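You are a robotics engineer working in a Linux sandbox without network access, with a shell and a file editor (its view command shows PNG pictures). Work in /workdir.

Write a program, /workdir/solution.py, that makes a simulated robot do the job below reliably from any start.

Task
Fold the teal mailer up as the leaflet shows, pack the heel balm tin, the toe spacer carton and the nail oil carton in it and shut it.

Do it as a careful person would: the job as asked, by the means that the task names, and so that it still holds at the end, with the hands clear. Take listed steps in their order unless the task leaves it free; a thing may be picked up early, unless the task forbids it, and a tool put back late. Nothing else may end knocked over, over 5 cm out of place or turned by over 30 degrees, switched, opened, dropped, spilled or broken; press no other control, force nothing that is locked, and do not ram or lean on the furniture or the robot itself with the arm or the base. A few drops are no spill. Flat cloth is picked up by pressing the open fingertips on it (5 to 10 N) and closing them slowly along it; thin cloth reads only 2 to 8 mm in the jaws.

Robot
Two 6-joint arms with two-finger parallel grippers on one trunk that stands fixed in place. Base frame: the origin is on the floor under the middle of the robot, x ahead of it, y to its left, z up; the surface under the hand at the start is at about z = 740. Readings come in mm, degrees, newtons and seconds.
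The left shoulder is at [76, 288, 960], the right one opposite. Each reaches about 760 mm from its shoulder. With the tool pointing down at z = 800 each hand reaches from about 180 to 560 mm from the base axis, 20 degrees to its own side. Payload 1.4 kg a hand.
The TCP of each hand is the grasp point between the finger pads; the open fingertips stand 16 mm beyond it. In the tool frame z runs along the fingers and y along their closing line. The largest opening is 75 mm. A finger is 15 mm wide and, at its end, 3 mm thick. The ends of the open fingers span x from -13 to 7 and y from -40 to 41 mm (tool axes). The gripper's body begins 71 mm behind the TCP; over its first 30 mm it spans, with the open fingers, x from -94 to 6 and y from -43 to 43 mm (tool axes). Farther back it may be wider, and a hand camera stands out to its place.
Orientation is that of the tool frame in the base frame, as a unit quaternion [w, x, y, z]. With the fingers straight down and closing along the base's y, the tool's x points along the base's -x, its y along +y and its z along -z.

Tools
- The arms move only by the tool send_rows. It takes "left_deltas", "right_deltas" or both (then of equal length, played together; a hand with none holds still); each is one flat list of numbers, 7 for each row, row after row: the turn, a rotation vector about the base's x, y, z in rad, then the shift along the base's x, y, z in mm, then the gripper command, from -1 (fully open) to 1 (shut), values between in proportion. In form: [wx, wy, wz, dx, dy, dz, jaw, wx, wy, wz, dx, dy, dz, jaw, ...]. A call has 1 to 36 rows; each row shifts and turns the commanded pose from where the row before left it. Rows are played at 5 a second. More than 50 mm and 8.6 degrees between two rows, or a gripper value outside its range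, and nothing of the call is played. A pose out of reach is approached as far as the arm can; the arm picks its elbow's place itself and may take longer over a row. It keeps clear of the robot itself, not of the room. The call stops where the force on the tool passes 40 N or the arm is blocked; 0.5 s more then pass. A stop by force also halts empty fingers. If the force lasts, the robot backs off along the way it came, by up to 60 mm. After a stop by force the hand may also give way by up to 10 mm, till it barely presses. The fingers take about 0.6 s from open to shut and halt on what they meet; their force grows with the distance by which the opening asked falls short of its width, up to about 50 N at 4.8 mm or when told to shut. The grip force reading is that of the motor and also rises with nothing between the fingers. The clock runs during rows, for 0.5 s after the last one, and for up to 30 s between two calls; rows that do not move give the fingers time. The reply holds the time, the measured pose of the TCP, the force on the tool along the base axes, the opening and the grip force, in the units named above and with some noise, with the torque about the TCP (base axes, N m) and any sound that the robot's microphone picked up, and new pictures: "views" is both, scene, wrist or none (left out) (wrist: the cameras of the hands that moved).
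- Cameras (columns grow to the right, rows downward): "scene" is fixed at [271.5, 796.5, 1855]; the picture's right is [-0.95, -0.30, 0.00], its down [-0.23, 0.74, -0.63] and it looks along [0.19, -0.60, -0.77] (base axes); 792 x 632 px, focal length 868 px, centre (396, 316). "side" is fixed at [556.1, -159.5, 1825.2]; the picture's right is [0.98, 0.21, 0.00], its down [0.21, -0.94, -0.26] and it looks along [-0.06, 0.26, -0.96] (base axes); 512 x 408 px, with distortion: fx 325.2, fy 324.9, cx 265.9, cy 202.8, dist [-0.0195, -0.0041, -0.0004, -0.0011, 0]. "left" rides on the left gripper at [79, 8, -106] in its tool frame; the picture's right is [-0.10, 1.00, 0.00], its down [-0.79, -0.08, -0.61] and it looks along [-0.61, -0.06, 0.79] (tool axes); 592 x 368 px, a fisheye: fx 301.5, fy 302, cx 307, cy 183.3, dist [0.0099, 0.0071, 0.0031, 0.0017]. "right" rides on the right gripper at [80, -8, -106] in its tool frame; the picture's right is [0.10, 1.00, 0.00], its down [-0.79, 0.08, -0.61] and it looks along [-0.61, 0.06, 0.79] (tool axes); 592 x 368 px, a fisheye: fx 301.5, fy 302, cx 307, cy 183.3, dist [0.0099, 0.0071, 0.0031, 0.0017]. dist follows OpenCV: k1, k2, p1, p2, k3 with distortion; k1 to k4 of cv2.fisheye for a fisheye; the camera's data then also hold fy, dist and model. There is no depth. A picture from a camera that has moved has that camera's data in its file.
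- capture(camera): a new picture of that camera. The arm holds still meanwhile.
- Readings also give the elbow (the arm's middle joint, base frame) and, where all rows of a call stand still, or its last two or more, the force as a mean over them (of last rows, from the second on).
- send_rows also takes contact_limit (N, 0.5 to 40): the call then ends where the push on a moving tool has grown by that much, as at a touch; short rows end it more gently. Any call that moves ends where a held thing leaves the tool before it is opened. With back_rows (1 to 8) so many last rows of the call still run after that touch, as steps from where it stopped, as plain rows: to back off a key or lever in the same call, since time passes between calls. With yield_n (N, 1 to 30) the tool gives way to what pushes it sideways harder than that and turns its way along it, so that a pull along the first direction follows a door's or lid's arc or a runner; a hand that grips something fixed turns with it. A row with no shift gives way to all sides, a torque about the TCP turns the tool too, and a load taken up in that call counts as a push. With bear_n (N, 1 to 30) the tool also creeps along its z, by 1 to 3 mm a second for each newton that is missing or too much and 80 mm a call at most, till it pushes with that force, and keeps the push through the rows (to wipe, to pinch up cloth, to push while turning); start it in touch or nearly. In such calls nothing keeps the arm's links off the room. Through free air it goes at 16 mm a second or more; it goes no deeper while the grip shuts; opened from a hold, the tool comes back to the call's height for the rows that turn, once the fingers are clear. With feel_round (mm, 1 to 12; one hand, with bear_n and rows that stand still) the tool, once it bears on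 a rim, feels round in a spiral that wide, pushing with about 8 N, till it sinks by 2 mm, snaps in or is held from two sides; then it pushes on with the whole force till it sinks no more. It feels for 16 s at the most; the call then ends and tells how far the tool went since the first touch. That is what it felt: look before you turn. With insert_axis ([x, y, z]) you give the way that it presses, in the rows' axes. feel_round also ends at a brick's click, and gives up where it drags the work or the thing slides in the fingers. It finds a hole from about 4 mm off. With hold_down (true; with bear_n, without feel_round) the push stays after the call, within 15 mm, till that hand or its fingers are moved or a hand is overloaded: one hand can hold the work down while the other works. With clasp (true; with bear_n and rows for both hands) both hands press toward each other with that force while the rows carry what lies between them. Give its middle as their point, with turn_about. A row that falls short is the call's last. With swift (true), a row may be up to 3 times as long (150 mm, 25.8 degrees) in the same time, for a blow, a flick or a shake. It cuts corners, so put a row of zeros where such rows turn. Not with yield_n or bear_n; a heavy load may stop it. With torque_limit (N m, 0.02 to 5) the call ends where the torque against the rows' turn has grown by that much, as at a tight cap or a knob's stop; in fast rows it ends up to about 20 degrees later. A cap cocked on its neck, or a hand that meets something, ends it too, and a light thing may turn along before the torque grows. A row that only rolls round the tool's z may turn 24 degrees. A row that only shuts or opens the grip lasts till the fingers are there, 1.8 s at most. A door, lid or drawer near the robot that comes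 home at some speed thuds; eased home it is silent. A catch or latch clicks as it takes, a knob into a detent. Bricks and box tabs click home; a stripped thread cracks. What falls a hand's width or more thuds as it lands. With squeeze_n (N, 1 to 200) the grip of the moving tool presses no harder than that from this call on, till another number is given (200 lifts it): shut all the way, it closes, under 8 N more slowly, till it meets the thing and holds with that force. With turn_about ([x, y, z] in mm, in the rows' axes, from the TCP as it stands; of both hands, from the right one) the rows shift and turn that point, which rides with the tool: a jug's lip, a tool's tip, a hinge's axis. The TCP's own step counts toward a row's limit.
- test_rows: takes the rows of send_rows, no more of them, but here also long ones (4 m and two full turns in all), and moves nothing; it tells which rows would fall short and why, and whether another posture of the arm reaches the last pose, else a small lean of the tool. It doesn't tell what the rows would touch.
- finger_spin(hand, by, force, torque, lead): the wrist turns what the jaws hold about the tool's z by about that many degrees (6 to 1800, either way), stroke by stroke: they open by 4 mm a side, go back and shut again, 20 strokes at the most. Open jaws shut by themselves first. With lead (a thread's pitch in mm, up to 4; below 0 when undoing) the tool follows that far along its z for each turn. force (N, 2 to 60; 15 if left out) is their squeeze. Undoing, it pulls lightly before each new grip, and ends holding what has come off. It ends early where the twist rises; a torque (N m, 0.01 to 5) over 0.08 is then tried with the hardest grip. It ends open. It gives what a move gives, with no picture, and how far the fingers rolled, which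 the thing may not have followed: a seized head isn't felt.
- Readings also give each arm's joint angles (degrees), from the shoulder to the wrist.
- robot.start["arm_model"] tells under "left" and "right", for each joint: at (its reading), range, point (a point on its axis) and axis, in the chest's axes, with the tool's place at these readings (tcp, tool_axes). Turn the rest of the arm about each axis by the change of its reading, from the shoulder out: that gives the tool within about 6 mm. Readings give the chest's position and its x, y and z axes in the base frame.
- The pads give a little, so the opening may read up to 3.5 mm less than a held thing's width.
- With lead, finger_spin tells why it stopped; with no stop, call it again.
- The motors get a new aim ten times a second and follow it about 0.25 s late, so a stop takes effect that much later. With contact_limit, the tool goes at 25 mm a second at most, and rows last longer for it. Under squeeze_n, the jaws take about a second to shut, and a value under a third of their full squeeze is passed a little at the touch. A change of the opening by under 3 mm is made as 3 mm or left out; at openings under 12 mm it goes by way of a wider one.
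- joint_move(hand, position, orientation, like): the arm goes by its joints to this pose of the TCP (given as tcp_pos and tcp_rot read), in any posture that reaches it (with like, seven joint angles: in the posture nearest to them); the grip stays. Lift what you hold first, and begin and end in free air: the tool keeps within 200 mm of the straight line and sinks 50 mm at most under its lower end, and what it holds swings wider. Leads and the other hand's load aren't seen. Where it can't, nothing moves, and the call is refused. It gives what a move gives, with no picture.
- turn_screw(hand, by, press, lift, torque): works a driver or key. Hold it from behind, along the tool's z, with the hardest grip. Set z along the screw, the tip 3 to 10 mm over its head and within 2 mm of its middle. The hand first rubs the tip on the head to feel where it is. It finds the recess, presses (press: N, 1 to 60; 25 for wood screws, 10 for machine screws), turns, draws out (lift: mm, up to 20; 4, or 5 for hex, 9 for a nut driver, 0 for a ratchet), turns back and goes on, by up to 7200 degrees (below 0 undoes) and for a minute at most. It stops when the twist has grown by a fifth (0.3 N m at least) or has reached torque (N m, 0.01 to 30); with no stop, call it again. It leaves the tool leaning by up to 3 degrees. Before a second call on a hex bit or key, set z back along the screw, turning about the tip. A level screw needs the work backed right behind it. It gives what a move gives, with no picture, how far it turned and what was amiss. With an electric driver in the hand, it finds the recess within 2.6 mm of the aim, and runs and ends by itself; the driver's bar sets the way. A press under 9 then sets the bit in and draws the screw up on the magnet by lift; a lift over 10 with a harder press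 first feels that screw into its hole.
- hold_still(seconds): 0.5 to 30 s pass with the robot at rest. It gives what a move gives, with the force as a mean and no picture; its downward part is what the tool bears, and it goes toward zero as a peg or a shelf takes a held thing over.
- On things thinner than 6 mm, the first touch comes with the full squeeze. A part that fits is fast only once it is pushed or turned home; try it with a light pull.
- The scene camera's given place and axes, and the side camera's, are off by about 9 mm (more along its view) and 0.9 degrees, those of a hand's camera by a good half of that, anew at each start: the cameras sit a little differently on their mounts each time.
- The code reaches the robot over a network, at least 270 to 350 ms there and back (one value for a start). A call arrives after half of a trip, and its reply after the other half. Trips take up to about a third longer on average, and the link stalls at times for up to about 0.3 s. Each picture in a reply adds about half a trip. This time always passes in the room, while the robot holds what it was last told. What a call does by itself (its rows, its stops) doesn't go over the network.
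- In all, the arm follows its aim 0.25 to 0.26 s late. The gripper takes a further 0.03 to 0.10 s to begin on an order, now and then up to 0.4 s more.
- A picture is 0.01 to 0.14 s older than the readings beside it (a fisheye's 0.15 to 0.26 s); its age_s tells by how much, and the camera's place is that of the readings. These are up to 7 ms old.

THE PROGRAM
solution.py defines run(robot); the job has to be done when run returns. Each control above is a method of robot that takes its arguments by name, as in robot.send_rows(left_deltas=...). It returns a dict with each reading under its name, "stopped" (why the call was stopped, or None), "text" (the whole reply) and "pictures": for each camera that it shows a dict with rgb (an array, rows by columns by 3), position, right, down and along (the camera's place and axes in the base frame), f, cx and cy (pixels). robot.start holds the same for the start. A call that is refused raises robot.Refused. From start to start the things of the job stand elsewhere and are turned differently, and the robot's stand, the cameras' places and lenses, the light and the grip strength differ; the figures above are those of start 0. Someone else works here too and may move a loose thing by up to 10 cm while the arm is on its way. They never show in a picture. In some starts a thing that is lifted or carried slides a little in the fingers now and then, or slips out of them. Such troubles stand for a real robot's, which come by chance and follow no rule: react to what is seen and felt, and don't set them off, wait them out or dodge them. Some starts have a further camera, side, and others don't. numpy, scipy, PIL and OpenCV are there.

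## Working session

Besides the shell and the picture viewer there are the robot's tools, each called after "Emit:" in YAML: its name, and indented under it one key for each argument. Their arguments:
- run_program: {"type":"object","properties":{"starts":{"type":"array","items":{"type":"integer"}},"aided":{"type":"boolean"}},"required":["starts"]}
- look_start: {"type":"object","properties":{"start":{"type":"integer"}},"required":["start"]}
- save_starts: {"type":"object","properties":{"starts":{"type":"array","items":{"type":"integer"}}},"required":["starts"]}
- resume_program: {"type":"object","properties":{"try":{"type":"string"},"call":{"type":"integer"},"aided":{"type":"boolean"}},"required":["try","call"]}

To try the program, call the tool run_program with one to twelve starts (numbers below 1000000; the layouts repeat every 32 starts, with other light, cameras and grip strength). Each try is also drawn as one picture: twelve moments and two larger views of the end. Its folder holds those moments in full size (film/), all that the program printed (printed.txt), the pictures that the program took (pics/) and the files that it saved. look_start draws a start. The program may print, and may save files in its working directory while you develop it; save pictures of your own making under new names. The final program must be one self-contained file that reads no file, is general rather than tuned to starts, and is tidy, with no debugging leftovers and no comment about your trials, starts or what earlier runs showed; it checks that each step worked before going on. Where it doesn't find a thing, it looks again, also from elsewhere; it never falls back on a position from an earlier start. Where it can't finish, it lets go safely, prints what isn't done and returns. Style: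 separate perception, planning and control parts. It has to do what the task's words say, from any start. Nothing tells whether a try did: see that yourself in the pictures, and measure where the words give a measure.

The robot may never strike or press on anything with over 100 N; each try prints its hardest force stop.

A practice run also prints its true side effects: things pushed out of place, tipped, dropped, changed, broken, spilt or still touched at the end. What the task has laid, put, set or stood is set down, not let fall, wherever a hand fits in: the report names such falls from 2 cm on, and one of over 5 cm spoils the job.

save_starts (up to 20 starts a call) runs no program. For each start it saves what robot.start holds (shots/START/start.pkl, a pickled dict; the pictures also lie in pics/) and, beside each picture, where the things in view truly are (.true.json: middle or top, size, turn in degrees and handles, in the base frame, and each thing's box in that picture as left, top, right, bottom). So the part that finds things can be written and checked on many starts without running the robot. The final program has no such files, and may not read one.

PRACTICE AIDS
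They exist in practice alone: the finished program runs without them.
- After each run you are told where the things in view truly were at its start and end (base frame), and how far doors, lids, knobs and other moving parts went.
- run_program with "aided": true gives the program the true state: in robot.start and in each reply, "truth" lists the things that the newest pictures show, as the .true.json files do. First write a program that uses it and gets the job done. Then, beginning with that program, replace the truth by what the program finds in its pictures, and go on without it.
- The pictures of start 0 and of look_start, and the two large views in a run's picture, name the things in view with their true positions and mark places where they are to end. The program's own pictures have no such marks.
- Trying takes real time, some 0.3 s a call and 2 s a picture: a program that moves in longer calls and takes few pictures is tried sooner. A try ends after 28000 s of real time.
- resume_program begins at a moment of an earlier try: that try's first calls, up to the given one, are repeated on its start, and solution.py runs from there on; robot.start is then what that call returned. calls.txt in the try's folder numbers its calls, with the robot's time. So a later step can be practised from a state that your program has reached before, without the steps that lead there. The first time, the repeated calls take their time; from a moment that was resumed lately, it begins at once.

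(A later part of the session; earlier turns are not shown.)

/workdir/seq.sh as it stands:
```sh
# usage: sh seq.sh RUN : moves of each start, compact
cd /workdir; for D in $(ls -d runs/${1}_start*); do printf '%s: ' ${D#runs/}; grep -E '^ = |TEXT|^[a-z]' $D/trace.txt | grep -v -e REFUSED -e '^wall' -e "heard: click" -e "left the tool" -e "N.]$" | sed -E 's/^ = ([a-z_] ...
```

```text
truly, parts that move: teal mailer right front ear turns from 90 (shut) to 0 (open) degrees: -0 at the start, -13.6 to 162.9 on the way, 89.5 at the end; teal mailer right outer wall turns from 90 (shut) to 0 (open) degrees: 0 at the start, 0 to 90.4 on the way, 89.6 at the end; teal mailer right wall top turns from 90 (shut) to 0 (open) degrees: 0 at the start, 0 to 97.1 on the way, 88.4 at the end; teal mailer front wall turns from 90 (shut) to 0 (open) degrees: 0 at the start, 0 to 144.5 on the way, 89.3 at the end; teal mailer right inner wall turns from 90 (shut) to 0 (open) degrees: 0 at the start, 0 to 110.5 on the way, 91 at the end; teal mailer right back ear turns from 90 (shut) to 0 (open) degrees: 0 at the start, -56.4 to 155 on the way, 89.5 at the end; teal mailer back wall turns from 90 (shut) to 0 (open) degrees: -0 at the start, -0 to 157 on the way, 91.1 at the end; teal mailer left front ear turns from 90 (shut) to 0 (open) degrees: -0 at the start, -13.6 to 167.6 on the way, 89.5 at the end
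UNDONE []
wall 22:31:40 23:02:03 calls 399 time 915.1 real 1823

start 28: the program ran to its end; ended at 852 s after 380 calls; force stops 0; side effects: none; picture: runs/068_start28/film.png
truly, at the start (base frame, mm): teal mailer middle [421.0, 283.0, 741.0], turned -92.0 degrees; heel balm tin middle [287.0, -172.0, 756.0], turned -80.0 degrees; teal mailer inside top [425.0, 282.0, 743.0], turned -92.0 degrees; toe spacer carton middle [365.0, -150.0, 756.0], turned -74.0 degrees; nail oil carton middle [437.0, -130.0, 757.0], turned -69.0 degrees; teal mailer right front ear middle [324.0, 159.0, 741.0], turned to -0.0 degrees (shut 90.0, open 0.0); order board middle [362.0, -151.0, 744.0], turned -74.0 degrees; teal mailer right outer wall middle [415.0, 148.0, 741.0], turned to 0.0 degrees (shut 90.0, open 0.0); teal mailer right wall top middle [414.0, 113.0, 741.0], turned to 0.0 degrees (shut 90.0, open 0.0); teal mailer front wall middle [328.0, 286.0, 741.0], turned to 0.0 degrees (shut 90.0, open 0.0); teal mailer right inner wall middle [412.0, 79.0, 741.0], turned to 0.0 degrees (shut 90.0, open 0.0); teal mailer right back ear middle [507.0, 151.0, 741.0], turned to 0.0 degrees (shut 90.0, open 0.0); teal mailer back wall middle [514.0, 279.0, 741.0], turned to -0.0 degrees (shut 90.0, open 0.0); teal mailer left front ear middle [334.0, 414.0, 741.0], turned to -0.0 degrees (shut 90.0, open 0.0); teal mailer left outer wall middle [426.0, 417.0, 741.0], turned to 0.0 degrees (shut 90.0, open 0.0); teal mailer right lid wing middle [601.0, 160.0, 741.0], turned to 0.0 degrees (shut 90.0, open 0.0)
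truly, at the end (base frame, mm): teal mailer middle [396.0, 97.0, 741.0], turned -83.0 degrees; heel balm tin middle [394.0, 98.0, 752.0], turned -89.0 degrees; toe spacer carton middle [407.0, 34.0, 751.0], turned 17.0 degrees; nail oil carton middle [395.0, 149.0, 752.0], turned -173.0 degrees; teal mailer left wall top middle [383.0, 196.0, 805.0], turned to 83.6 degrees (shut 90.0, open 0.0); teal mailer left outer wall middle [382.0, 199.0, 773.0], turned to 89.6 degrees (shut 90.0, open 0.0); teal mailer left front ear middle [349.0, 192.0, 772.0], turned to 89.5 degrees (shut 90.0, open 0.0); teal mailer left lid wing middle [384.0, 188.0, 779.0], turned to 89.1 degrees (shut 90.0, open 0.0); teal mailer left inner wall middle [383.0, 192.0, 774.0], turned to 95.7 degrees (shut 90.0, open 0.0); teal mailer left back ear middle [416.0, 200.0, 771.0], turned to 89.6 degrees (shut 90.0, open 0.0); order board middle [362.0, -151.0, 744.0], turned -74.0 degrees; teal mailer lid middle [396.0, 97.0, 802.0], turned to 91.1 degrees (shut 90.0, open 0.0); teal mailer front wall middle [334.0, 89.0, 773.0], turned to 89.3 degrees (shut 90.0, open 0.0); teal mailer tuck flap middle [337.0, 89.0, 772.0], turned to 88.5 degrees (shut 90.0, open 0.0); teal mailer back wall middle [456.0, 105.0, 773.0], turned to 91.1 degrees (shut 90.0, open 0.0); teal mailer right wall top middle [409.0, -3.0, 805.0], turned to 86.5 degrees (shut 90.0, open 0.0)
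truly, parts that move: teal mailer right front ear turns from 90 (shut) to 0 (open) degrees: -0 at the start, -13.4 to 172 on the way, 89.5 at the end; teal mailer right outer wall turns from 90 (shut) to 0 (open) degrees: 0 at the start, 0 to 90.4 on the way, 89.6 at the end; teal mailer right wall top turns from 90 (shut) to 0 (open) degrees: 0 at the start, 0 to 90.7 on the way, 86.5 at the end; teal mailer front wall turns from 90 (shut) to 0 (open) degrees: 0 at the start, 0 to 144.4 on the way, 89.3 at the end; teal mailer right inner wall turns from 90 (shut) to 0 (open) degrees: 0 at the start, 0 to 111.5 on the way, 92.8 at the end; teal mailer right back ear turns from 90 (shut) to 0 (open) degrees: 0 at the start, -57 to 159.8 on the way, 89.5 at the end; teal mailer back wall turns from 90 (shut) to 0 (open) degrees: -0 at the start, -0 to 157.3 on the way, 91.1 at the end; teal mailer left front ear turns from 90 (shut) to 0 (open) degrees: -0 at the start, -13.4 to 168.6 on the way, 89.5 at the end
pack the toe spacer carton: the right arm was stopped: stopped in row 6 (right hand): the held thing left the tool; the commanded pose is now the measured one
UNDONE []
wall 22:31:00 23:01:14 calls 380 time 850.0 real 1814

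start 29: the program ran to its end; ended at 870 s after 384 calls; force stops 0; side effects: none; picture: runs/068_start29/film.png
truly, at the start (base frame, mm): teal mailer middle [374.0, 233.0, 741.0], turned -76.0 degrees; heel balm tin middle [444.0, -214.0, 756.0], turned 63.0 degrees; teal mailer inside top [378.0, 234.0, 743.0], turned -76.0 degrees; toe spacer carton middle [369.0, -183.0, 756.0], turned 68.0 degrees; nail oil carton middle [300.0, -155.0, 757.0], turned 73.0 degrees; order board middle [372.0, -184.0, 744.0], turned 68.0 degrees; teal mailer front wall middle [284.0, 211.0, 741.0], turned to 0.0 degrees (shut 90.0, open 0.0); teal mailer right outer wall middle [406.0, 102.0, 741.0], turned to 0.0 degrees (shut 90.0, open 0.0); teal mailer right front ear middle [315.0, 87.0, 741.0], turned to -0.0 degrees (shut 90.0, open 0.0); teal mailer right wall top middle [415.0, 68.0, 741.0], turned to 0.0 degrees (shut 90.0, open 0.0); teal mailer back wall middle [464.0, 255.0, 741.0], turned to -0.0 degrees (shut 90.0, open 0.0); teal mailer right back ear middle [494.0, 131.0, 741.0], turned to 0.0 degrees (shut 90.0, open 0.0); teal mailer right inner wall middle [423.0, 35.0, 741.0], turned to 0.0 degrees (shut 90.0, open 0.0); teal mailer left front ear middle [254.0, 335.0, 741.0], turned to -0.0 degrees (shut 90.0, open 0.0); teal mailer left outer wall middle [342.0, 364.0, 741.0], turned to 0.0 degrees (shut 90.0, open 0.0); teal mailer left back ear middle [433.0, 378.0, 741.0], turned to 0.0 degrees (shut 90.0, open 0.0)
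truly, at the end (base frame, mm): teal mailer middle [378.0, 90.0, 741.0], turned -85.0 degrees; heel balm tin middle [382.0, 94.0, 752.0], turned 26.0 degrees; teal mailer inside top [382.0, 90.0, 743.0], turned -85.0 degrees; toe spacer carton middle [393.0, 35.0, 751.0], turned 5.0 degrees; nail oil carton middle [375.0, 145.0, 752.0], turned 5.0 degrees; teal mailer left wall top middle [369.0, 190.0, 805.0], turned to 89.7 degrees (shut 90.0, open 0.0); teal mailer left outer wall middle [369.0, 193.0, 773.0], turned to 89.6 degrees (shut 90.0, open 0.0); teal mailer left front ear middle [335.0, 187.0, 772.0], turned to 89.5 degrees (shut 90.0, open 0.0); teal mailer left lid wing middle [370.0, 181.0, 779.0], turned to 91.2 degrees (shut 90.0, open 0.0); teal mailer left inner wall middle [369.0, 186.0, 774.0], turned to 89.6 degrees (shut 90.0, open 0.0); teal mailer left back ear middle [402.0, 193.0, 771.0], turned to 89.6 degrees (shut 90.0, open 0.0); order board middle [372.0, -184.0, 744.0], turned 68.0 degrees; teal mailer lid middle [379.0, 90.0, 802.0], turned to 91.2 degrees (shut 90.0, open 0.0); teal mailer front wall middle [316.0, 84.0, 773.0], turned to 89.3 degrees (shut 90.0, open 0.0); teal mailer tuck flap middle [320.0, 85.0, 772.0], turned to 88.4 degrees (shut 90.0, open 0.0); teal mailer back wall middle [439.0, 95.0, 773.0], turned to 91.0 degrees (shut 90.0, open 0.0)
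truly, parts that move: teal mailer front wall turns from 90 (shut) to 0 (open) degrees: 0 at the start, 0 to 144.8 on the way, 89.3 at the end; teal mailer right outer wall turns from 90 (shut) to 0 (open) degrees: 0 at the start, 0 to 90.4 on the way, 89.6 at the end; teal mailer right front ear turns from 90 (shut) to 0 (open) degrees: -0 at the start, -14.1 to 165.2 on the way, 89.5 at the end; teal mailer right wall top turns from 90 (shut) to 0 (open) degrees: 0 at the start, 0 to 97.3 on the way, 85.8 at the end; teal mailer back wall turns from 90 (shut) to 0 (open) degrees: -0 at the start, -0 to 161.8 on the way, 91 at the end; teal mailer right back ear turns from 90 (shut) to 0 (open) degrees: 0 at the start, -74.6 to 154.3 on the way, 89.5 at the end; teal mailer right inner wall turns from 90 (shut) to 0 (open) degrees: 0 at the start, 0 to 110.5 on the way, 93.6 at the end; teal mailer left front ear turns from 90 (shut) to 0 (open) degrees: -0 at the start, -14.1 to 167.4 on the way, 89.5 at the end
UNDONE []
wall 22:31:26 23:01:42 calls 384 time 868.7 real 1816

start 30: the program ran to its end; ended at 817 s after 363 calls; force stops 0; side effects: none; picture: runs/068_start30/film.png
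truly, at the start (base frame, mm): teal mailer middle [438.0, 176.0, 741.0], turned -108.0 degrees; heel balm tin middle [495.0, -271.0, 756.0], turned 81.0 degrees; teal mailer inside top [442.0, 175.0, 743.0], turned -108.0 degrees; toe spacer carton middle [415.0, -266.0, 756.0], turned 87.0 degrees; nail oil carton middle [340.0, -261.0, 757.0], turned 92.0 degrees; teal mailer right front ear middle [312.0, 82.0, 741.0], turned to -0.0 degrees (shut 90.0, open 0.0); order board middle [418.0, -266.0, 744.0], turned 86.0 degrees; teal mailer front wall middle [349.0, 204.0, 741.0], turned to 0.0 degrees (shut 90.0, open 0.0); teal mailer right outer wall middle [397.0, 48.0, 741.0], turned to 0.0 degrees (shut 90.0, open 0.0); teal mailer right wall top middle [387.0, 14.0, 741.0], turned to 0.0 degrees (shut 90.0, open 0.0); teal mailer right inner wall middle [376.0, -18.0, 741.0], turned to 0.0 degrees (shut 90.0, open 0.0); teal mailer right back ear middle [487.0, 27.0, 741.0], turned to 0.0 degrees (shut 90.0, open 0.0); teal mailer back wall middle [527.0, 148.0, 741.0], turned to -0.0 degrees (shut 90.0, open 0.0); teal mailer left front ear middle [389.0, 325.0, 741.0], turned to -0.0 degrees (shut 90.0, open 0.0); teal mailer left outer wall middle [478.0, 305.0, 741.0], turned to 0.0 degrees (shut 90.0, open 0.0); teal mailer left wall top middle [489.0, 338.0, 741.0], turned to 0.0 degrees (shut 90.0, open 0.0)
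truly, at the end (base frame, mm): teal mailer middle [387.0, 93.0, 741.0], turned -86.0 degrees; heel balm tin middle [384.0, 88.0, 752.0], turned -161.0 degrees; toe spacer carton middle [395.0, 34.0, 751.0], turned -177.0 degrees; nail oil carton middle [394.0, 146.0, 752.0], turned 8.0 degrees; teal mailer left wall top middle [379.0, 193.0, 805.0], turned to 81.4 degrees (shut 90.0, open 0.0); order board middle [417.0, -266.0, 744.0], turned 86.0 degrees; teal mailer left front ear middle [345.0, 191.0, 772.0], turned to 89.5 degrees (shut 90.0, open 0.0); teal mailer left outer wall middle [379.0, 197.0, 773.0], turned to 89.6 degrees (shut 90.0, open 0.0); teal mailer left lid wing middle [380.0, 185.0, 779.0], turned to 90.4 degrees (shut 90.0, open 0.0); teal mailer left inner wall middle [379.0, 190.0, 775.0], turned to 97.8 degrees (shut 90.0, open 0.0); teal mailer left back ear middle [413.0, 196.0, 771.0], turned to 89.6 degrees (shut 90.0, open 0.0); teal mailer lid middle [387.0, 94.0, 802.0], turned to 91.3 degrees (shut 90.0, open 0.0); teal mailer front wall middle [325.0, 89.0, 773.0], turned to 89.3 degrees (shut 90.0, open 0.0); teal mailer tuck flap middle [328.0, 89.0, 772.0], turned to 88.3 degrees (shut 90.0, open 0.0); teal mailer back wall middle [448.0, 98.0, 773.0], turned to 91.0 degrees (shut 90.0, open 0.0); teal mailer right wall top middle [394.0, -6.0, 805.0], turned to 81.8 degrees (shut 90.0, open 0.0)
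truly, parts that move: teal mailer right front ear turns from 90 (shut) to 0 (open) degrees: -0 at the start, -13.3 to 168.3 on the way, 89.5 at the end; teal mailer front wall turns from 90 (shut) to 0 (open) degrees: 0 at the start, 0 to 144.3 on the way, 89.3 at the end; teal mailer right outer wall turns from 90 (shut) to 0 (open) degrees: 0 at the start, 0 to 90.4 on the way, 89.6 at the end; teal mailer right wall top turns from 90 (shut) to 0 (open) degrees: 0 at the start, 0 to 98 on the way, 81.8 at the end; teal mailer right inner wall turns from 90 (shut) to 0 (open) degrees: 0 at the start, 0 to 110 on the way, 97.4 at the end; teal mailer right back ear turns from 90 (shut) to 0 (open) degrees: 0 at the start, -78.4 to 165 on the way, 89.5 at the end; teal mailer back wall turns from 90 (shut) to 0 (open) degrees: -0 at the start, -0 to 162.6 on the way, 91 at the end; teal mailer left front ear turns from 90 (shut) to 0 (open) degrees: -0 at the start, -13.3 to 166.7 on the way, 89.5 at the end
UNDONE []
wall 22:31:24 22:59:30 calls 363 time 815.4 real 1685

start 31: the program ran to its end; ended at 864 s after 386 calls; force stops 0; side effects: none; picture: runs/068_start31/film.png
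truly, at the start (base frame, mm): teal mailer middle [404.0, 186.0, 741.0], turned -119.0 degrees; heel balm tin middle [450.0, -305.0, 756.0], turned 15.0 degrees; teal mailer inside top [408.0, 184.0, 743.0], turned -119.0 degrees; toe spacer carton middle [421.0, -229.0, 756.0], turned 21.0 degrees; nail oil carton middle [395.0, -159.0, 757.0], turned 26.0 degrees; teal mailer right front ear middle [262.0, 119.0, 741.0], turned to -0.0 degrees (shut 90.0, open 0.0); teal mailer right outer wall middle [339.0, 68.0, 741.0], turned to 0.0 degrees (shut 90.0, open 0.0); order board middle [422.0, -232.0, 744.0], turned 21.0 degrees; teal mailer right wall top middle [322.0, 37.0, 741.0], turned to 0.0 degrees (shut 90.0, open 0.0); teal mailer right inner wall middle [306.0, 7.0, 741.0], turned to 0.0 degrees (shut 90.0, open 0.0); teal mailer front wall middle [323.0, 231.0, 741.0], turned to 0.0 degrees (shut 90.0, open 0.0); teal mailer right back ear middle [423.0, 30.0, 741.0], turned to 0.0 degrees (shut 90.0, open 0.0); teal mailer back wall middle [486.0, 141.0, 741.0], turned to -0.0 degrees (shut 90.0, open 0.0); teal mailer right lid wing middle [511.0, -4.0, 741.0], turned to 0.0 degrees (shut 90.0, open 0.0); teal mailer left front ear middle [385.0, 342.0, 741.0], turned to -0.0 degrees (shut 90.0, open 0.0); teal mailer left outer wall middle [469.0, 304.0, 741.0], turned to 0.0 degrees (shut 90.0, open 0.0)
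truly, at the end (base frame, mm): teal mailer middle [376.0, 86.0, 741.0], turned -83.0 degrees; heel balm tin middle [372.0, 89.0, 752.0], turned -12.0 degrees; teal mailer inside top [380.0, 87.0, 743.0], turned -83.0 degrees; toe spacer carton middle [392.0, 31.0, 751.0], turned 7.0 degrees; nail oil carton middle [378.0, 145.0, 752.0], turned 8.0 degrees; teal mailer left wall top middle [364.0, 186.0, 805.0], turned to 88.9 degrees (shut 90.0, open 0.0); order board middle [422.0, -232.0, 744.0], turned 21.0 degrees; teal mailer left outer wall middle [363.0, 189.0, 773.0], turned to 89.6 degrees (shut 90.0, open 0.0); teal mailer left front ear middle [330.0, 182.0, 772.0], turned to 89.5 degrees (shut 90.0, open 0.0); teal mailer left lid wing middle [365.0, 177.0, 779.0], turned to 91.1 degrees (shut 90.0, open 0.0); teal mailer left inner wall middle [364.0, 182.0, 774.0], turned to 90.5 degrees (shut 90.0, open 0.0); teal mailer left back ear middle [397.0, 190.0, 771.0], turned to 89.6 degrees (shut 90.0, open 0.0); teal mailer lid middle [376.0, 86.0, 802.0], turned to 91.4 degrees (shut 90.0, open 0.0); teal mailer front wall middle [314.0, 79.0, 773.0], turned to 89.3 degrees (shut 90.0, open 0.0); teal mailer tuck flap middle [317.0, 79.0, 772.0], turned to 88.2 degrees (shut 90.0, open 0.0); teal mailer back wall middle [436.0, 94.0, 773.0], turned to 90.8 degrees (shut 90.0, open 0.0)
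truly, parts that move: teal mailer right front ear turns from 90 (shut) to 0 (open) degrees: -0 at the start, -13.1 to 167.9 on the way, 89.5 at the end; teal mailer right outer wall turns from 90 (shut) to 0 (open) degrees: 0 at the start, 0 to 90.4 on the way, 89.6 at the end; teal mailer right wall top turns from 90 (shut) to 0 (open) degrees: 0 at the start, 0 to 97.5 on the way, 82 at the end; teal mailer right inner wall turns from 90 (shut) to 0 (open) degrees: 0 at the start, 0 to 110 on the way, 97.3 at the end; teal mailer front wall turns from 90 (shut) to 0 (open) degrees: 0 at the start, 0 to 144.2 on the way, 89.3 at the end; teal mailer right back ear turns from 90 (shut) to 0 (open) degrees: 0 at the start, -64 to 159.7 on the way, 89.6 at the end; teal mailer back wall turns from 90 (shut) to 0 (open) degrees: -0 at the start, -0 to 159.4 on the way, 90.8 at the end; teal mailer right lid wing turns from 90 (shut) to 0 (open) degrees: 0 at the start, 0 to 172 on the way, 91.1 at the end
UNDONE []
wall 22:31:00 23:01:17 calls 386 time 862.2 real 1817

start 33: the program ran to its end; ended at 1014 s after 452 calls; force stops 0; side effects: none; picture: runs/068_start33/film.png
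truly, at the start (base frame, mm): teal mailer middle [471.0, 233.0, 741.0], turned -78.0 degrees; heel balm tin middle [454.0, -249.0, 756.0], turned 8.0 degrees; teal mailer inside top [475.0, 234.0, 743.0], turned -78.0 degrees; toe spacer carton middle [435.0, -170.0, 756.0], turned 14.0 degrees; nail oil carton middle [418.0, -97.0, 757.0], turned 19.0 degrees; teal mailer right front ear middle [409.0, 89.0, 741.0], turned to -0.0 degrees (shut 90.0, open 0.0); teal mailer front wall middle [381.0, 213.0, 741.0], turned to 0.0 degrees (shut 90.0, open 0.0); teal mailer right outer wall middle [500.0, 101.0, 741.0], turned to 0.0 degrees (shut 90.0, open 0.0); order board middle [436.0, -173.0, 744.0], turned 14.0 degrees; teal mailer right wall top middle [507.0, 67.0, 741.0], turned to 0.0 degrees (shut 90.0, open 0.0); teal mailer right inner wall middle [515.0, 34.0, 741.0], turned to 0.0 degrees (shut 90.0, open 0.0); teal mailer left front ear middle [355.0, 338.0, 741.0], turned to -0.0 degrees (shut 90.0, open 0.0); teal mailer right back ear middle [588.0, 128.0, 741.0], turned to 0.0 degrees (shut 90.0, open 0.0); teal mailer left outer wall middle [443.0, 365.0, 741.0], turned to 0.0 degrees (shut 90.0, open 0.0); teal mailer back wall middle [562.0, 253.0, 741.0], turned to -0.0 degrees (shut 90.0, open 0.0); teal mailer left wall top middle [435.0, 399.0, 741.0], turned to 0.0 degrees (shut 90.0, open 0.0)
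truly, at the end (base frame, mm): teal mailer middle [383.0, 90.0, 741.0], turned -83.0 degrees; heel balm tin middle [381.0, 86.0, 752.0], turned -11.0 degrees; toe spacer carton middle [404.0, 33.0, 751.0], turned 6.0 degrees; nail oil carton middle [383.0, 145.0, 752.0], turned 8.0 degrees; teal mailer left wall top middle [370.0, 190.0, 805.0], turned to 80.3 degrees (shut 90.0, open 0.0); teal mailer left outer wall middle [370.0, 193.0, 773.0], turned to 89.6 degrees (shut 90.0, open 0.0); teal mailer left front ear middle [336.0, 185.0, 772.0], turned to 89.5 degrees (shut 90.0, open 0.0); teal mailer left lid wing middle [371.0, 182.0, 779.0], turned to 89.4 degrees (shut 90.0, open 0.0); teal mailer left inner wall middle [371.0, 186.0, 775.0], turned to 99.0 degrees (shut 90.0, open 0.0); teal mailer left back ear middle [403.0, 194.0, 771.0], turned to 89.6 degrees (shut 90.0, open 0.0); order board middle [436.0, -173.0, 744.0], turned 14.0 degrees; teal mailer lid middle [383.0, 90.0, 802.0], turned to 91.1 degrees (shut 90.0, open 0.0); teal mailer front wall middle [321.0, 83.0, 773.0], turned to 89.2 degrees (shut 90.0, open 0.0); teal mailer tuck flap middle [324.0, 83.0, 772.0], turned to 88.5 degrees (shut 90.0, open 0.0); teal mailer back wall middle [443.0, 98.0, 773.0], turned to 91.1 degrees (shut 90.0, open 0.0); teal mailer right wall top middle [395.0, -9.0, 805.0], turned to 85.5 degrees (shut 90.0, open 0.0)
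truly, parts that move: teal mailer right front ear turns from 90 (shut) to 0 (open) degrees: -0 at the start, -13.3 to 167 on the way, 89.5 at the end; teal mailer front wall turns from 90 (shut) to 0 (open) degrees: 0 at the start, 0 to 144.3 on the way, 89.2 at the end; teal mailer right outer wall turns from 90 (shut) to 0 (open) degrees: 0 at the start, 0 to 90.4 on the way, 89.6 at the end; teal mailer right wall top turns from 90 (shut) to 0 (open) degrees: 0 at the start, 0 to 98 on the way, 85.5 at the end; teal mailer right inner wall turns from 90 (shut) to 0 (open) degrees: 0 at the start, 0 to 111.3 on the way, 93.8 at the end; teal mailer left front ear turns from 90 (shut) to 0 (open) degrees: -0 at the start, -13.3 to 159.1 on the way, 89.5 at the end; teal mailer right back ear turns from 90 (shut) to 0 (open) degrees: 0 at the start, -52.4 to 154.6 on the way, 89.6 at the end; teal mailer left outer wall turns from 90 (shut) to 0 (open) degrees: 0 at the start, 0 to 90.4 on the way, 89.6 at the end
pack the nail oil carton: the nail oil carton is not where it was
pack the heel balm tin: the right arm was stopped: stopped in row 10 (right hand): the held thing left the tool; the commanded pose is now the measured one
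UNDONE []
wall 22:31:50 23:04:57 calls 452 time 1012.1 real 1986

start 34: the program ran to its end; ended at 862 s after 383 calls; force stops 0; side effects: none; picture: runs/068_start34/film.png
truly, at the start (base frame, mm): teal mailer middle [306.0, 136.0, 741.0], turned -75.0 degrees; heel balm tin middle [518.0, -147.0, 756.0], turned 95.0 degrees; teal mailer inside top [310.0, 137.0, 743.0], turned -75.0 degrees; toe spacer carton middle [438.0, -162.0, 756.0], turned 101.0 degrees; nail oil carton middle [364.0, -176.0, 757.0], turned 106.0 degrees; teal mailer back wall middle [396.0, 160.0, 741.0], turned to -0.0 degrees (shut 90.0, open 0.0); teal mailer front wall middle [217.0, 111.0, 741.0], turned to 0.0 degrees (shut 90.0, open 0.0); teal mailer right outer wall middle [342.0, 5.0, 741.0], turned to 0.0 degrees (shut 90.0, open 0.0); teal mailer right back ear middle [429.0, 37.0, 741.0], turned to 0.0 degrees (shut 90.0, open 0.0); teal mailer right front ear middle [252.0, -12.0, 741.0], turned to -0.0 degrees (shut 90.0, open 0.0); teal mailer right wall top middle [352.0, -28.0, 741.0], turned to 0.0 degrees (shut 90.0, open 0.0); teal mailer left outer wall middle [271.0, 266.0, 741.0], turned to 0.0 degrees (shut 90.0, open 0.0); teal mailer right inner wall middle [361.0, -61.0, 741.0], turned to 0.0 degrees (shut 90.0, open 0.0); teal mailer left back ear middle [361.0, 283.0, 741.0], turned to 0.0 degrees (shut 90.0, open 0.0); teal mailer left front ear middle [184.0, 234.0, 741.0], turned to -0.0 degrees (shut 90.0, open 0.0); teal mailer lid middle [484.0, 185.0, 741.0], turned to 0.0 degrees (shut 90.0, open 0.0)
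truly, at the end (base frame, mm): teal mailer middle [378.0, 88.0, 741.0], turned -83.0 degrees; heel balm tin middle [380.0, 82.0, 751.0], turned 52.0 degrees; teal mailer inside top [382.0, 88.0, 743.0], turned -83.0 degrees; toe spacer carton middle [391.0, 24.0, 751.0], turned -169.0 degrees; nail oil carton middle [375.0, 139.0, 752.0], turned -173.0 degrees; teal mailer left wall top middle [365.0, 187.0, 805.0], turned to 83.2 degrees (shut 90.0, open 0.0); teal mailer left outer wall middle [365.0, 190.0, 773.0], turned to 89.6 degrees (shut 90.0, open 0.0); teal mailer left front ear middle [331.0, 183.0, 772.0], turned to 89.5 degrees (shut 90.0, open 0.0); teal mailer left lid wing middle [366.0, 179.0, 779.0], turned to 90.7 degrees (shut 90.0, open 0.0); teal mailer left inner wall middle [366.0, 183.0, 774.0], turned to 96.1 degrees (shut 90.0, open 0.0); teal mailer left back ear middle [398.0, 191.0, 771.0], turned to 89.6 degrees (shut 90.0, open 0.0); order board middle [441.0, -161.0, 744.0], turned 100.0 degrees; teal mailer lid middle [378.0, 88.0, 802.0], turned to 91.1 degrees (shut 90.0, open 0.0); teal mailer front wall middle [316.0, 80.0, 773.0], turned to 89.3 degrees (shut 90.0, open 0.0); teal mailer tuck flap middle [319.0, 80.0, 772.0], turned to 88.5 degrees (shut 90.0, open 0.0); teal mailer back wall middle [438.0, 95.0, 773.0], turned to 91.1 degrees (shut 90.0, open 0.0)
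truly, parts that move: teal mailer back wall turns from 90 (shut) to 0 (open) degrees: -0 at the start, -0 to 157.4 on the way, 91.1 at the end; teal mailer front wall turns from 90 (shut) to 0 (open) degrees: 0 at the start, 0 to 144.3 on the way, 89.3 at the end; teal mailer right outer wall turns from 90 (shut) to 0 (open) degrees: 0 at the start, 0 to 90.4 on the way, 89.6 at the end; teal mailer right back ear turns from 90 (shut) to 0 (open) degrees: 0 at the start, -57.7 to 155.3 on the way, 89.6 at the end; teal mailer right front ear turns from 90 (shut) to 0 (open) degrees: -0 at the start, -13.3 to 170.6 on the way, 89.5 at the end; teal mailer right wall top turns from 90 (shut) to 0 (open) degrees: 0 at the start, 0 to 97.4 on the way, 81.3 at the end; teal mailer left outer wall turns from 90 (shut) to 0 (open) degrees: 0 at the start, 0 to 90.4 on the way, 89.6 at the end; teal mailer right inner wall turns from 90 (shut) to 0 (open) degrees: 0 at the start, 0 to 111 on the way, 98 at the end
UNDONE []
wall 22:31:00 23:01:04 calls 383 time 860.3 real 1805

start 35: the program ran to its end; ended at 902 s after 389 calls; force stops 0; side effects: none; picture: runs/068_start35/film.png
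truly, at the start (base frame, mm): teal mailer middle [405.0, 256.0, 741.0], turned -127.0 degrees; heel balm tin middle [262.0, -85.0, 756.0], turned -100.0 degrees; teal mailer inside top [409.0, 253.0, 743.0], turned -127.0 degrees; toe spacer carton middle [342.0, -93.0, 756.0], turned -95.0 degrees; nail oil carton middle [417.0, -100.0, 757.0], turned -90.0 degrees; order board middle [339.0, -93.0, 744.0], turned -95.0 degrees; teal mailer right inner wall middle [284.0, 92.0, 741.0], turned to 0.0 degrees (shut 90.0, open 0.0); teal mailer right wall top middle [304.0, 119.0, 741.0], turned to 0.0 degrees (shut 90.0, open 0.0); teal mailer front wall middle [331.0, 311.0, 741.0], turned to 0.0 degrees (shut 90.0, open 0.0); teal mailer right back ear middle [403.0, 99.0, 741.0], turned to 0.0 degrees (shut 90.0, open 0.0); teal mailer right front ear middle [256.0, 208.0, 741.0], turned to -0.0 degrees (shut 90.0, open 0.0); teal mailer right outer wall middle [325.0, 147.0, 741.0], turned to 0.0 degrees (shut 90.0, open 0.0); teal mailer right lid wing middle [485.0, 53.0, 741.0], turned to 0.0 degrees (shut 90.0, open 0.0); teal mailer back wall middle [480.0, 200.0, 741.0], turned to -0.0 degrees (shut 90.0, open 0.0); teal mailer left front ear middle [408.0, 413.0, 741.0], turned to -0.0 degrees (shut 90.0, open 0.0); teal mailer left outer wall middle [486.0, 364.0, 741.0], turned to 0.0 degrees (shut 90.0, open 0.0)
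truly, at the end (base frame, mm): teal mailer middle [388.0, 108.0, 741.0], turned -85.0 degrees; heel balm tin middle [381.0, 111.0, 752.0], turned 177.0 degrees; toe spacer carton middle [395.0, 52.0, 751.0], turned -177.0 degrees; nail oil carton middle [389.0, 164.0, 752.0], turned -177.0 degrees; teal mailer left wall top middle [380.0, 207.0, 805.0], turned to 81.9 degrees (shut 90.0, open 0.0); teal mailer left outer wall middle [379.0, 211.0, 773.0], turned to 89.6 degrees (shut 90.0, open 0.0); teal mailer left front ear middle [345.0, 204.0, 772.0], turned to 89.5 degrees (shut 90.0, open 0.0); teal mailer left lid wing middle [381.0, 199.0, 779.0], turned to 90.4 degrees (shut 90.0, open 0.0); teal mailer left inner wall middle [380.0, 204.0, 774.0], turned to 97.4 degrees (shut 90.0, open 0.0); teal mailer left back ear middle [413.0, 210.0, 771.0], turned to 89.6 degrees (shut 90.0, open 0.0); teal mailer lid middle [388.0, 108.0, 802.0], turned to 91.1 degrees (shut 90.0, open 0.0); teal mailer front wall middle [326.0, 102.0, 773.0], turned to 89.2 degrees (shut 90.0, open 0.0); teal mailer tuck flap middle [329.0, 103.0, 772.0], turned to 88.5 degrees (shut 90.0, open 0.0); teal mailer back wall middle [449.0, 113.0, 773.0], turned to 91.2 degrees (shut 90.0, open 0.0); order board middle [339.0, -92.0, 744.0], turned -95.0 degrees; teal mailer right wall top middle [396.0, 8.0, 805.0], turned to 84.0 degrees (shut 90.0, open 0.0)
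truly, parts that move: teal mailer right inner wall turns from 90 (shut) to 0 (open) degrees: 0 at the start, 0 to 110.9 on the way, 95.3 at the end; teal mailer right wall top turns from 90 (shut) to 0 (open) degrees: 0 at the start, 0 to 94.9 on the way, 84 at the end; teal mailer front wall turns from 90 (shut) to 0 (open) degrees: 0 at the start, 0 to 144.2 on the way, 89.2 at the end; teal mailer right back ear turns from 90 (shut) to 0 (open) degrees: 0 at the start, -72 to 157.3 on the way, 89.5 at the end; teal mailer right front ear turns from 90 (shut) to 0 (open) degrees: -0 at the start, -13.2 to 171.5 on the way, 89.5 at the end; teal mailer right outer wall turns from 90 (shut) to 0 (open) degrees: 0 at the start, 0 to 90.4 on the way, 89.6 at the end; teal mailer right lid wing turns from 90 (shut) to 0 (open) degrees: 0 at the start, 0 to 172 on the way, 92.5 at the end; teal mailer back wall turns from 90 (shut) to 0 (open) degrees: -0 at the start, -0 to 161.2 on the way, 91.2 at the end
UNDONE []
wall 22:31:50 23:02:50 calls 389 time 899.8 real 1860

start 36: the program ran to its end; ended at 834 s after 373 calls; force stops 0; side effects: none; picture: runs/068_start36/film.png
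truly, at the start (base frame, mm): teal mailer middle [448.0, 195.0, 741.0], turned -105.0 degrees; heel balm tin middle [447.0, -228.0, 756.0], turned -54.0 degrees; teal mailer inside top [452.0, 194.0, 743.0], turned -105.0 degrees; toe spacer carton middle [507.0, -174.0, 756.0], turned -49.0 degrees; nail oil carton middle [564.0, -125.0, 757.0], turned -44.0 degrees; teal mailer right front ear middle [326.0, 96.0, 741.0], turned to -0.0 degrees (shut 90.0, open 0.0); teal mailer front wall middle [359.0, 220.0, 741.0], turned to 0.0 degrees (shut 90.0, open 0.0); teal mailer right outer wall middle [413.0, 65.0, 741.0], turned to 0.0 degrees (shut 90.0, open 0.0); teal mailer right wall top middle [403.0, 31.0, 741.0], turned to 0.0 degrees (shut 90.0, open 0.0); teal mailer right inner wall middle [394.0, -2.0, 741.0], turned to 0.0 degrees (shut 90.0, open 0.0); teal mailer right back ear middle [503.0, 48.0, 741.0], turned to 0.0 degrees (shut 90.0, open 0.0); teal mailer left front ear middle [393.0, 342.0, 741.0], turned to -0.0 degrees (shut 90.0, open 0.0); teal mailer back wall middle [538.0, 170.0, 741.0], turned to -0.0 degrees (shut 90.0, open 0.0); teal mailer left outer wall middle [484.0, 325.0, 741.0], turned to 0.0 degrees (shut 90.0, open 0.0); teal mailer left wall top middle [493.0, 359.0, 741.0], turned to 0.0 degrees (shut 90.0, open 0.0); teal mailer right lid wing middle [597.0, 35.0, 741.0], turned to 0.0 degrees (shut 90.0, open 0.0)
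truly, at the end (base frame, mm): teal mailer middle [407.0, 62.0, 741.0], turned -88.0 degrees; heel balm tin middle [447.0, -228.0, 756.0], turned -54.0 degrees; teal mailer inside top [411.0, 62.0, 743.0], turned -88.0 degrees; toe spacer carton middle [415.0, 6.0, 751.0], turned -174.0 degrees; nail oil carton middle [395.0, 111.0, 752.0], turned -179.0 degrees; teal mailer left lid wing middle [465.0, 180.0, 865.0], turned to 0.8 degrees (shut 90.0, open 0.0); teal mailer left wall top middle [404.0, 162.0, 805.0], turned to 85.4 degrees (shut 90.0, open 0.0); teal mailer left front ear middle [369.0, 161.0, 772.0], turned to 89.5 degrees (shut 90.0, open 0.0); teal mailer left outer wall middle [403.0, 166.0, 773.0], turned to 89.6 degrees (shut 90.0, open 0.0); teal mailer tuck flap middle [471.0, 64.0, 952.0], turned to -1.2 degrees (shut 90.0, open 0.0); teal mailer left inner wall middle [404.0, 159.0, 774.0], turned to 93.9 degrees (shut 90.0, open 0.0); teal mailer left back ear middle [437.0, 163.0, 771.0], turned to 89.6 degrees (shut 90.0, open 0.0); teal mailer lid middle [469.0, 64.0, 864.0], turned to -2.0 degrees (shut 90.0, open 0.0); teal mailer front wall middle [345.0, 60.0, 773.0], turned to 89.8 degrees (shut 90.0, open 0.0); teal mailer back wall middle [468.0, 64.0, 773.0], turned to 90.8 degrees (shut 90.0, open 0.0); order board middle [505.0, -176.0, 744.0], turned -49.0 degrees
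truly, parts that move: teal mailer right front ear turns from 90 (shut) to 0 (open) degrees: -0 at the start, -13.2 to 168.8 on the way, 89.5 at the end; teal mailer front wall turns from 90 (shut) to 0 (open) degrees: 0 at the start, 0 to 144.2 on the way, 89.8 at the end; teal mailer right outer wall turns from 90 (shut) to 0 (open) degrees: 0 at the start, 0 to 90.4 on the way, 89.6 at the end; teal mailer right wall top turns from 90 (shut) to 0 (open) degrees: 0 at the start, 0 to 97 on the way, 86.3 at the end; teal mailer right inner wall turns from 90 (shut) to 0 (open) degrees: 0 at the start, 0 to 110.5 on the way, 93 at the end; teal mailer right back ear turns from 90 (shut) to 0 (open) degrees: 0 at the start, -73.6 to 154.5 on the way, 89.6 at the end; teal mailer left front ear turns from 90 (shut) to 0 (open) degrees: -0 at the start, -13.2 to 168.3 on the way, 89.5 at the end; teal mailer back wall turns from 90 (shut) to 0 (open) degrees: -0 at the start, -0.1 to 161.6 on the way, 90.8 at the end
pack the nail oil carton: the nail oil carton is not where it was
pack the nail oil carton: the nail oil carton is not where it was
pack the nail oil carton: the nail oil carton is not where it was
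pack the nail oil carton: the nail oil carton is not where it was
pack the nail oil carton: the nail oil carton is not where it was
pack the nail oil carton: the nail oil carton is not where it was
pack the nail oil carton: the nail oil carton is not where it was
stopped
wall 22:31:51 22:59:17 calls 373 time 832.4 real 1646

start 38: the program ran to its end; ended at 844 s after 368 calls; force stops 0; side effects: none; picture: runs/068_start38/film.png
truly, at the start (base frame, mm): teal mailer middle [470.0, 353.0, 741.0], turned -74.0 degrees; heel balm tin middle [423.0, -137.0, 756.0], turned -63.0 degrees; teal mailer inside top [474.0, 354.0, 743.0], turned -74.0 degrees; toe spacer carton middle [492.0, -94.0, 756.0], turned -58.0 degrees; nail oil carton middle [556.0, -55.0, 757.0], turned -53.0 degrees; teal mailer front wall middle [381.0, 328.0, 741.0], turned to 0.0 degrees (shut 90.0, open 0.0); teal mailer right front ear middle [416.0, 206.0, 741.0], turned to -0.0 degrees (shut 90.0, open 0.0); teal mailer left front ear middle [347.0, 451.0, 741.0], turned to -0.0 degrees (shut 90.0, open 0.0); teal mailer right outer wall middle [507.0, 223.0, 741.0], turned to 0.0 degrees (shut 90.0, open 0.0); teal mailer right wall top middle [516.0, 190.0, 741.0], turned to 0.0 degrees (shut 90.0, open 0.0); teal mailer left outer wall middle [433.0, 483.0, 741.0], turned to 0.0 degrees (shut 90.0, open 0.0); teal mailer back wall middle [560.0, 379.0, 741.0], turned to -0.0 degrees (shut 90.0, open 0.0); teal mailer right inner wall middle [526.0, 157.0, 741.0], turned to 0.0 degrees (shut 90.0, open 0.0); teal mailer left wall top middle [424.0, 517.0, 741.0], turned to 0.0 degrees (shut 90.0, open 0.0); teal mailer right back ear middle [593.0,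 256.0, 741.0], turned to 0.0 degrees (shut 90.0, open 0.0); teal mailer left back ear middle [523.0, 501.0, 741.0], turned to 0.0 degrees (shut 90.0, open 0.0)
truly, at the end (base frame, mm): teal mailer middle [380.0, 83.0, 741.0], turned -84.0 degrees; heel balm tin middle [382.0, 84.0, 752.0], turned -97.0 degrees; teal mailer inside top [384.0, 84.0, 743.0], turned -84.0 degrees; toe spacer carton middle [388.0, 29.0, 751.0], turned -173.0 degrees; nail oil carton middle [381.0, 135.0, 752.0], turned -175.0 degrees; teal mailer left wall top middle [370.0, 183.0, 805.0], turned to 86.7 degrees (shut 90.0, open 0.0); teal mailer left outer wall middle [370.0, 186.0, 773.0], turned to 89.6 degrees (shut 90.0, open 0.0); teal mailer left front ear middle [336.0, 179.0, 772.0], turned to 89.5 degrees (shut 90.0, open 0.0); teal mailer left lid wing middle [371.0, 175.0, 779.0], turned to 90.2 degrees (shut 90.0, open 0.0); teal mailer left inner wall middle [371.0, 179.0, 774.0], turned to 92.7 degrees (shut 90.0, open 0.0); teal mailer left back ear middle [403.0, 186.0, 771.0], turned to 89.6 degrees (shut 90.0, open 0.0); teal mailer lid middle [381.0, 83.0, 802.0], turned to 91.0 degrees (shut 90.0, open 0.0); teal mailer front wall middle [319.0, 77.0, 773.0], turned to 89.2 degrees (shut 90.0, open 0.0); teal mailer tuck flap middle [322.0, 77.0, 772.0], turned to 88.6 degrees (shut 90.0, open 0.0); teal mailer back wall middle [441.0, 89.0, 773.0], turned to 91.2 degrees (shut 90.0, open 0.0); teal mailer right wall top middle [391.0, -16.0, 805.0], turned to 82.3 degrees (shut 90.0, open 0.0)
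truly, parts that move: teal mailer front wall turns from 90 (shut) to 0 (open) degrees: 0 at the start, 0 to 144.2 on the way, 89.2 at the end; teal mailer right front ear turns from 90 (shut) to 0 (open) degrees: -0 at the start, -13.1 to 169.4 on the way, 89.5 at the end; teal mailer left front ear turns from 90 (shut) to 0 (open) degrees: -0 at the start, -13.1 to 162.4 on the way, 89.5 at the end; teal mailer right outer wall turns from 90 (shut) to 0 (open) degrees: 0 at the start, 0 to 90.3 on the way, 89.6 at the end; teal mailer right wall top turns from 90 (shut) to 0 (open) degrees: 0 at the start, 0 to 97.9 on the way, 82.3 at the end; teal mailer left outer wall turns from 90 (shut) to 0 (open) degrees: 0 at the start, 0 to 90.4 on the way, 89.6 at the end; teal mailer back wall turns from 90 (shut) to 0 (open) degrees: -0 at the start, -0.1 to 160.8 on the way, 91.2 at the end; teal mailer right inner wall turns from 90 (shut) to 0 (open) degrees: 0 at the start, 0 to 110 on the way, 97 at the end
UNDONE []
wall 22:31:25 23:00:29 calls 368 time 842.3 real 1743
```

```bash
cd /workdir && sh seq.sh 068 | cut -c1-420
```

```text
068_start19:  pry_up*2 carry front pin lift back carry hold ears hold ears stand raise slide stand roll raise roll slide pack*3 <the right fingers stand 0 mm apart, not 44 to> pack wing*2 tuck lead press
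068_start24:  pry_up carry front pin lift back carry hold ears hold ears stand raise stand roll raise roll slide pack*3 <the right fingers stand 0 mm apart, not 44 to> pack wing*2 tuck lead press
068_start27:  pry_up*2 carry front pin lift back carry hold ears hold ears stand raise slide stand roll raise roll slide pack*3 wing*2 tuck lead press
068_start28:  pry_up carry front pin lift back carry hold ears hold ears stand raise slide stand roll raise roll slide pack*3 wing*2 tuck lead press
068_start29:  pry_up carry front pin lift back carry hold ears hold ears stand raise slide stand roll raise roll slide pack*3 wing*2 tuck lead press
068_start30:  pry_up carry front pin lift back carry hold ears hold ears stand raise roll raise roll slide pack*3 wing*2 tuck lead press
068_start31:  pry_up carry front pin lift back carry hold ears hold ears slide stand raise slide stand roll raise roll slide pack*3 wing*2 tuck lead press
068_start33:  pry_up*2 carry front pin lift*2 back carry hold ears hold ears stand raise slide stand roll raise roll slide pack*2 <the nail oil carton is not where it was> pack*3 wing*2 tuck lead press
068_start34:  drag_blank pry_up carry front pin lift back carry hold ears hold ears stand raise slide stand roll raise roll slide pack*3 wing*2 tuck lead press
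068_start35:  pry_up carry*2 front pin lift back carry hold ears hold ears stand raise slide stand roll raise roll slide pack*3 wing*2 tuck lead press
068_start36:  drag_blank pry_up*2 carry front pin lift back carry hold ears hold ears stand raise slide stand roll raise roll slide pack*3 <the nail oil carton is not where it was> pack <the nail oil carton is not where it was> pack <the nail oil carton is not where it was> pack <the nail oil carton is not where it was> pack <the nail oil carton is not where it was> pack <the nail oil carton is not where it was> pack
068_start38:  pry_up carry front pin lift back carry hold ears hold ears stand raise slide stand roll raise roll slide pack*3 wing*2 tuck lead press
```

```bash
cd /workdir; cp -r src src_ctx14a; grep -n "pack\|spot\|look_at\|look " runs/068_start36/trace.txt | sed -n '/pack the toe/,$p' | cut -c1-170 | head -48
```

```text
248:# pack the toe spacer carton @266 t=599 real=1296
251:   [270] look lr 0.70 moved[-2 -7 0] [406 58 1] err [-9 20 2]  
252:# pack the toe spacer carton @270 t=605 real=1320
259:   [279] look lr 0.91 [407 62 2] err [-8 20 3]  
260:# pack the toe spacer carton @279 t=621 real=1354
261:   [279] spot True toe  [509 -150 -47] top 25 q 0.54 true [507 -174 756] -49.0 tilt 0
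263: = pack Rbox=6@17/22 lean=23 tilt=2 skew=-8 u=-5 shift=1 swing=0 more_lean=7 more_tilt=8 flip=0 facing=180 v=-53 
265:   [281] look_at toe  [510 -154 -45] top 25 q 0.66 true [507 -174 756] -49.0 tilt 0
270:   [287] look r 0.88 [407 62 2] err [-8 19 3]  
274:   [293] look lr 0.94 [407 62 2] err [-8 21 3]  
275:   [293] spot True toe  [408 26 189] top 20 q 0.44 true [415 6 751] -174.0 tilt 0
276:   [296] look lr 0.95 [407 62 2] err [-8 22 3]  
277:# pack the nail oil carton @296 t=658 real=1423
278:   [296] spot True nail [562 -94 -41] top 26 q 0.50 true [562 -122 757] -44.0 tilt 0
280: = pack Rik=2@0/22 lean=19 tilt=9 skew=-8 u=-6 shift=0 swing=-1 more_lean=10 more_tilt=-12 flip=0 facing=180 v=53 
282:   [299] look_at nail [553 -91 -40] top 26 q 0.58 true [562 -122 757] -44.0 tilt 0
287:   [306] look r 0.89 [407 62 2] err [-8 20 3]  
291:   [312] look lr 0.96 [407 62 2] err [-8 22 3]  
292:   [312] spot True nail [384 131 183] top 21 q 0.43 true [395 111 752] -179.0 tilt 0
293:   [315] look lr 0.95 [407 62 2] err [-8 22 3]  
294:# pack the nail oil carton @315 t=702 real=1490
295:   [315] spot True nail [385 131 -178] top 21 q 0.43 true [395 111 752] -179.0 tilt 0
297: = pack Rbox=1@3/22 lean=30 tilt=-7 skew=2 u=-4 shift=-0 swing=-0 more_lean=0 more_tilt=-2 flip=0 facing=180 v=53 
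299:   [317] look_at nail [385 131 -178] top 21 q 0.09 true [395 111 752] -179.0 tilt 0
300:pack the nail oil carton: the nail oil carton is not where it was
304:   [323] look lr 0.95 [407 62 2] err [-8 22 3]  
305:# pack the nail oil carton @323 t=721 real=1513
306:   [323] spot True nail [383 132 183] top 21 q 0.43 true [395 111 752] -179.0 tilt 0
308: = pack Rbox=1@3/22 lean=30 tilt=-7 skew=2 u=-4 shift=-0 swing=-0 more_lean=0 more_tilt=-2 flip=0 facing=180 v=53 
310:   [325] look_at nail [383 132 183] top 21 q 0.08 true [395 111 752] -179.0 tilt 0
311:pack the nail oil carton: the nail oil carton is not where it was
315:   [331] look lr 0.95 [407 62 2] err [-8 22 3]  
316:# pack the nail oil carton @331 t=739 real=1536
317:   [331] spot True nail [386 132 183] top 21 q 0.43 true [395 111 752] -179.0 tilt 0
319: = pack Rbox=1@3/22 lean=32 tilt=-8 skew=1 u=-5 shift=0 swing=-0 more_lean=-1 more_tilt=-0 flip=0 facing=180 v=53 
321:   [333] look_at nail [386 132 183] top 21 q 0.12 true [395 111 752] -179.0 tilt 0
322:pack the nail oil carton: the nail oil carton is not where it was
326:   [339] look lr 0.95 [407 62 2] err [-8 22 3]  
327:# pack the nail oil carton @339 t=758 real=1559
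328:   [339] spot True nail [386 132 -177] top 21 q 0.43 true [395 111 752] -179.0 tilt 0
330: = pack Rbox=2@3/22 lean=30 tilt=-9 skew=1 u=-4 shift=0 swing=-1 more_lean=2 more_tilt=-2 flip=0 facing=180 v=53 
332:   [341] look_at nail [386 132 -177] top 21 q 0.16 true [395 111 752] -179.0 tilt 0
333:pack the nail oil carton: the nail oil carton is not where it was
337:   [348] look lr 0.95 [407 62 2] err [-8 22 3]  
338:# pack the nail oil carton @348 t=777 real=1581
339:   [348] spot True nail [386 132 183] top 21 q 0.43 true [395 111 752] -179.0 tilt 0
341: = pack Rbox=2@3/22 lean=30 tilt=-9 skew=2 u=-5 shift=0 swing=-0 more_lean=1 more_tilt=-0 flip=0 facing=180 v=53 
343:   [351] look_at nail [386 132 183] top 21 q 0.09 true [395 111 752] -179.0 tilt 0
```

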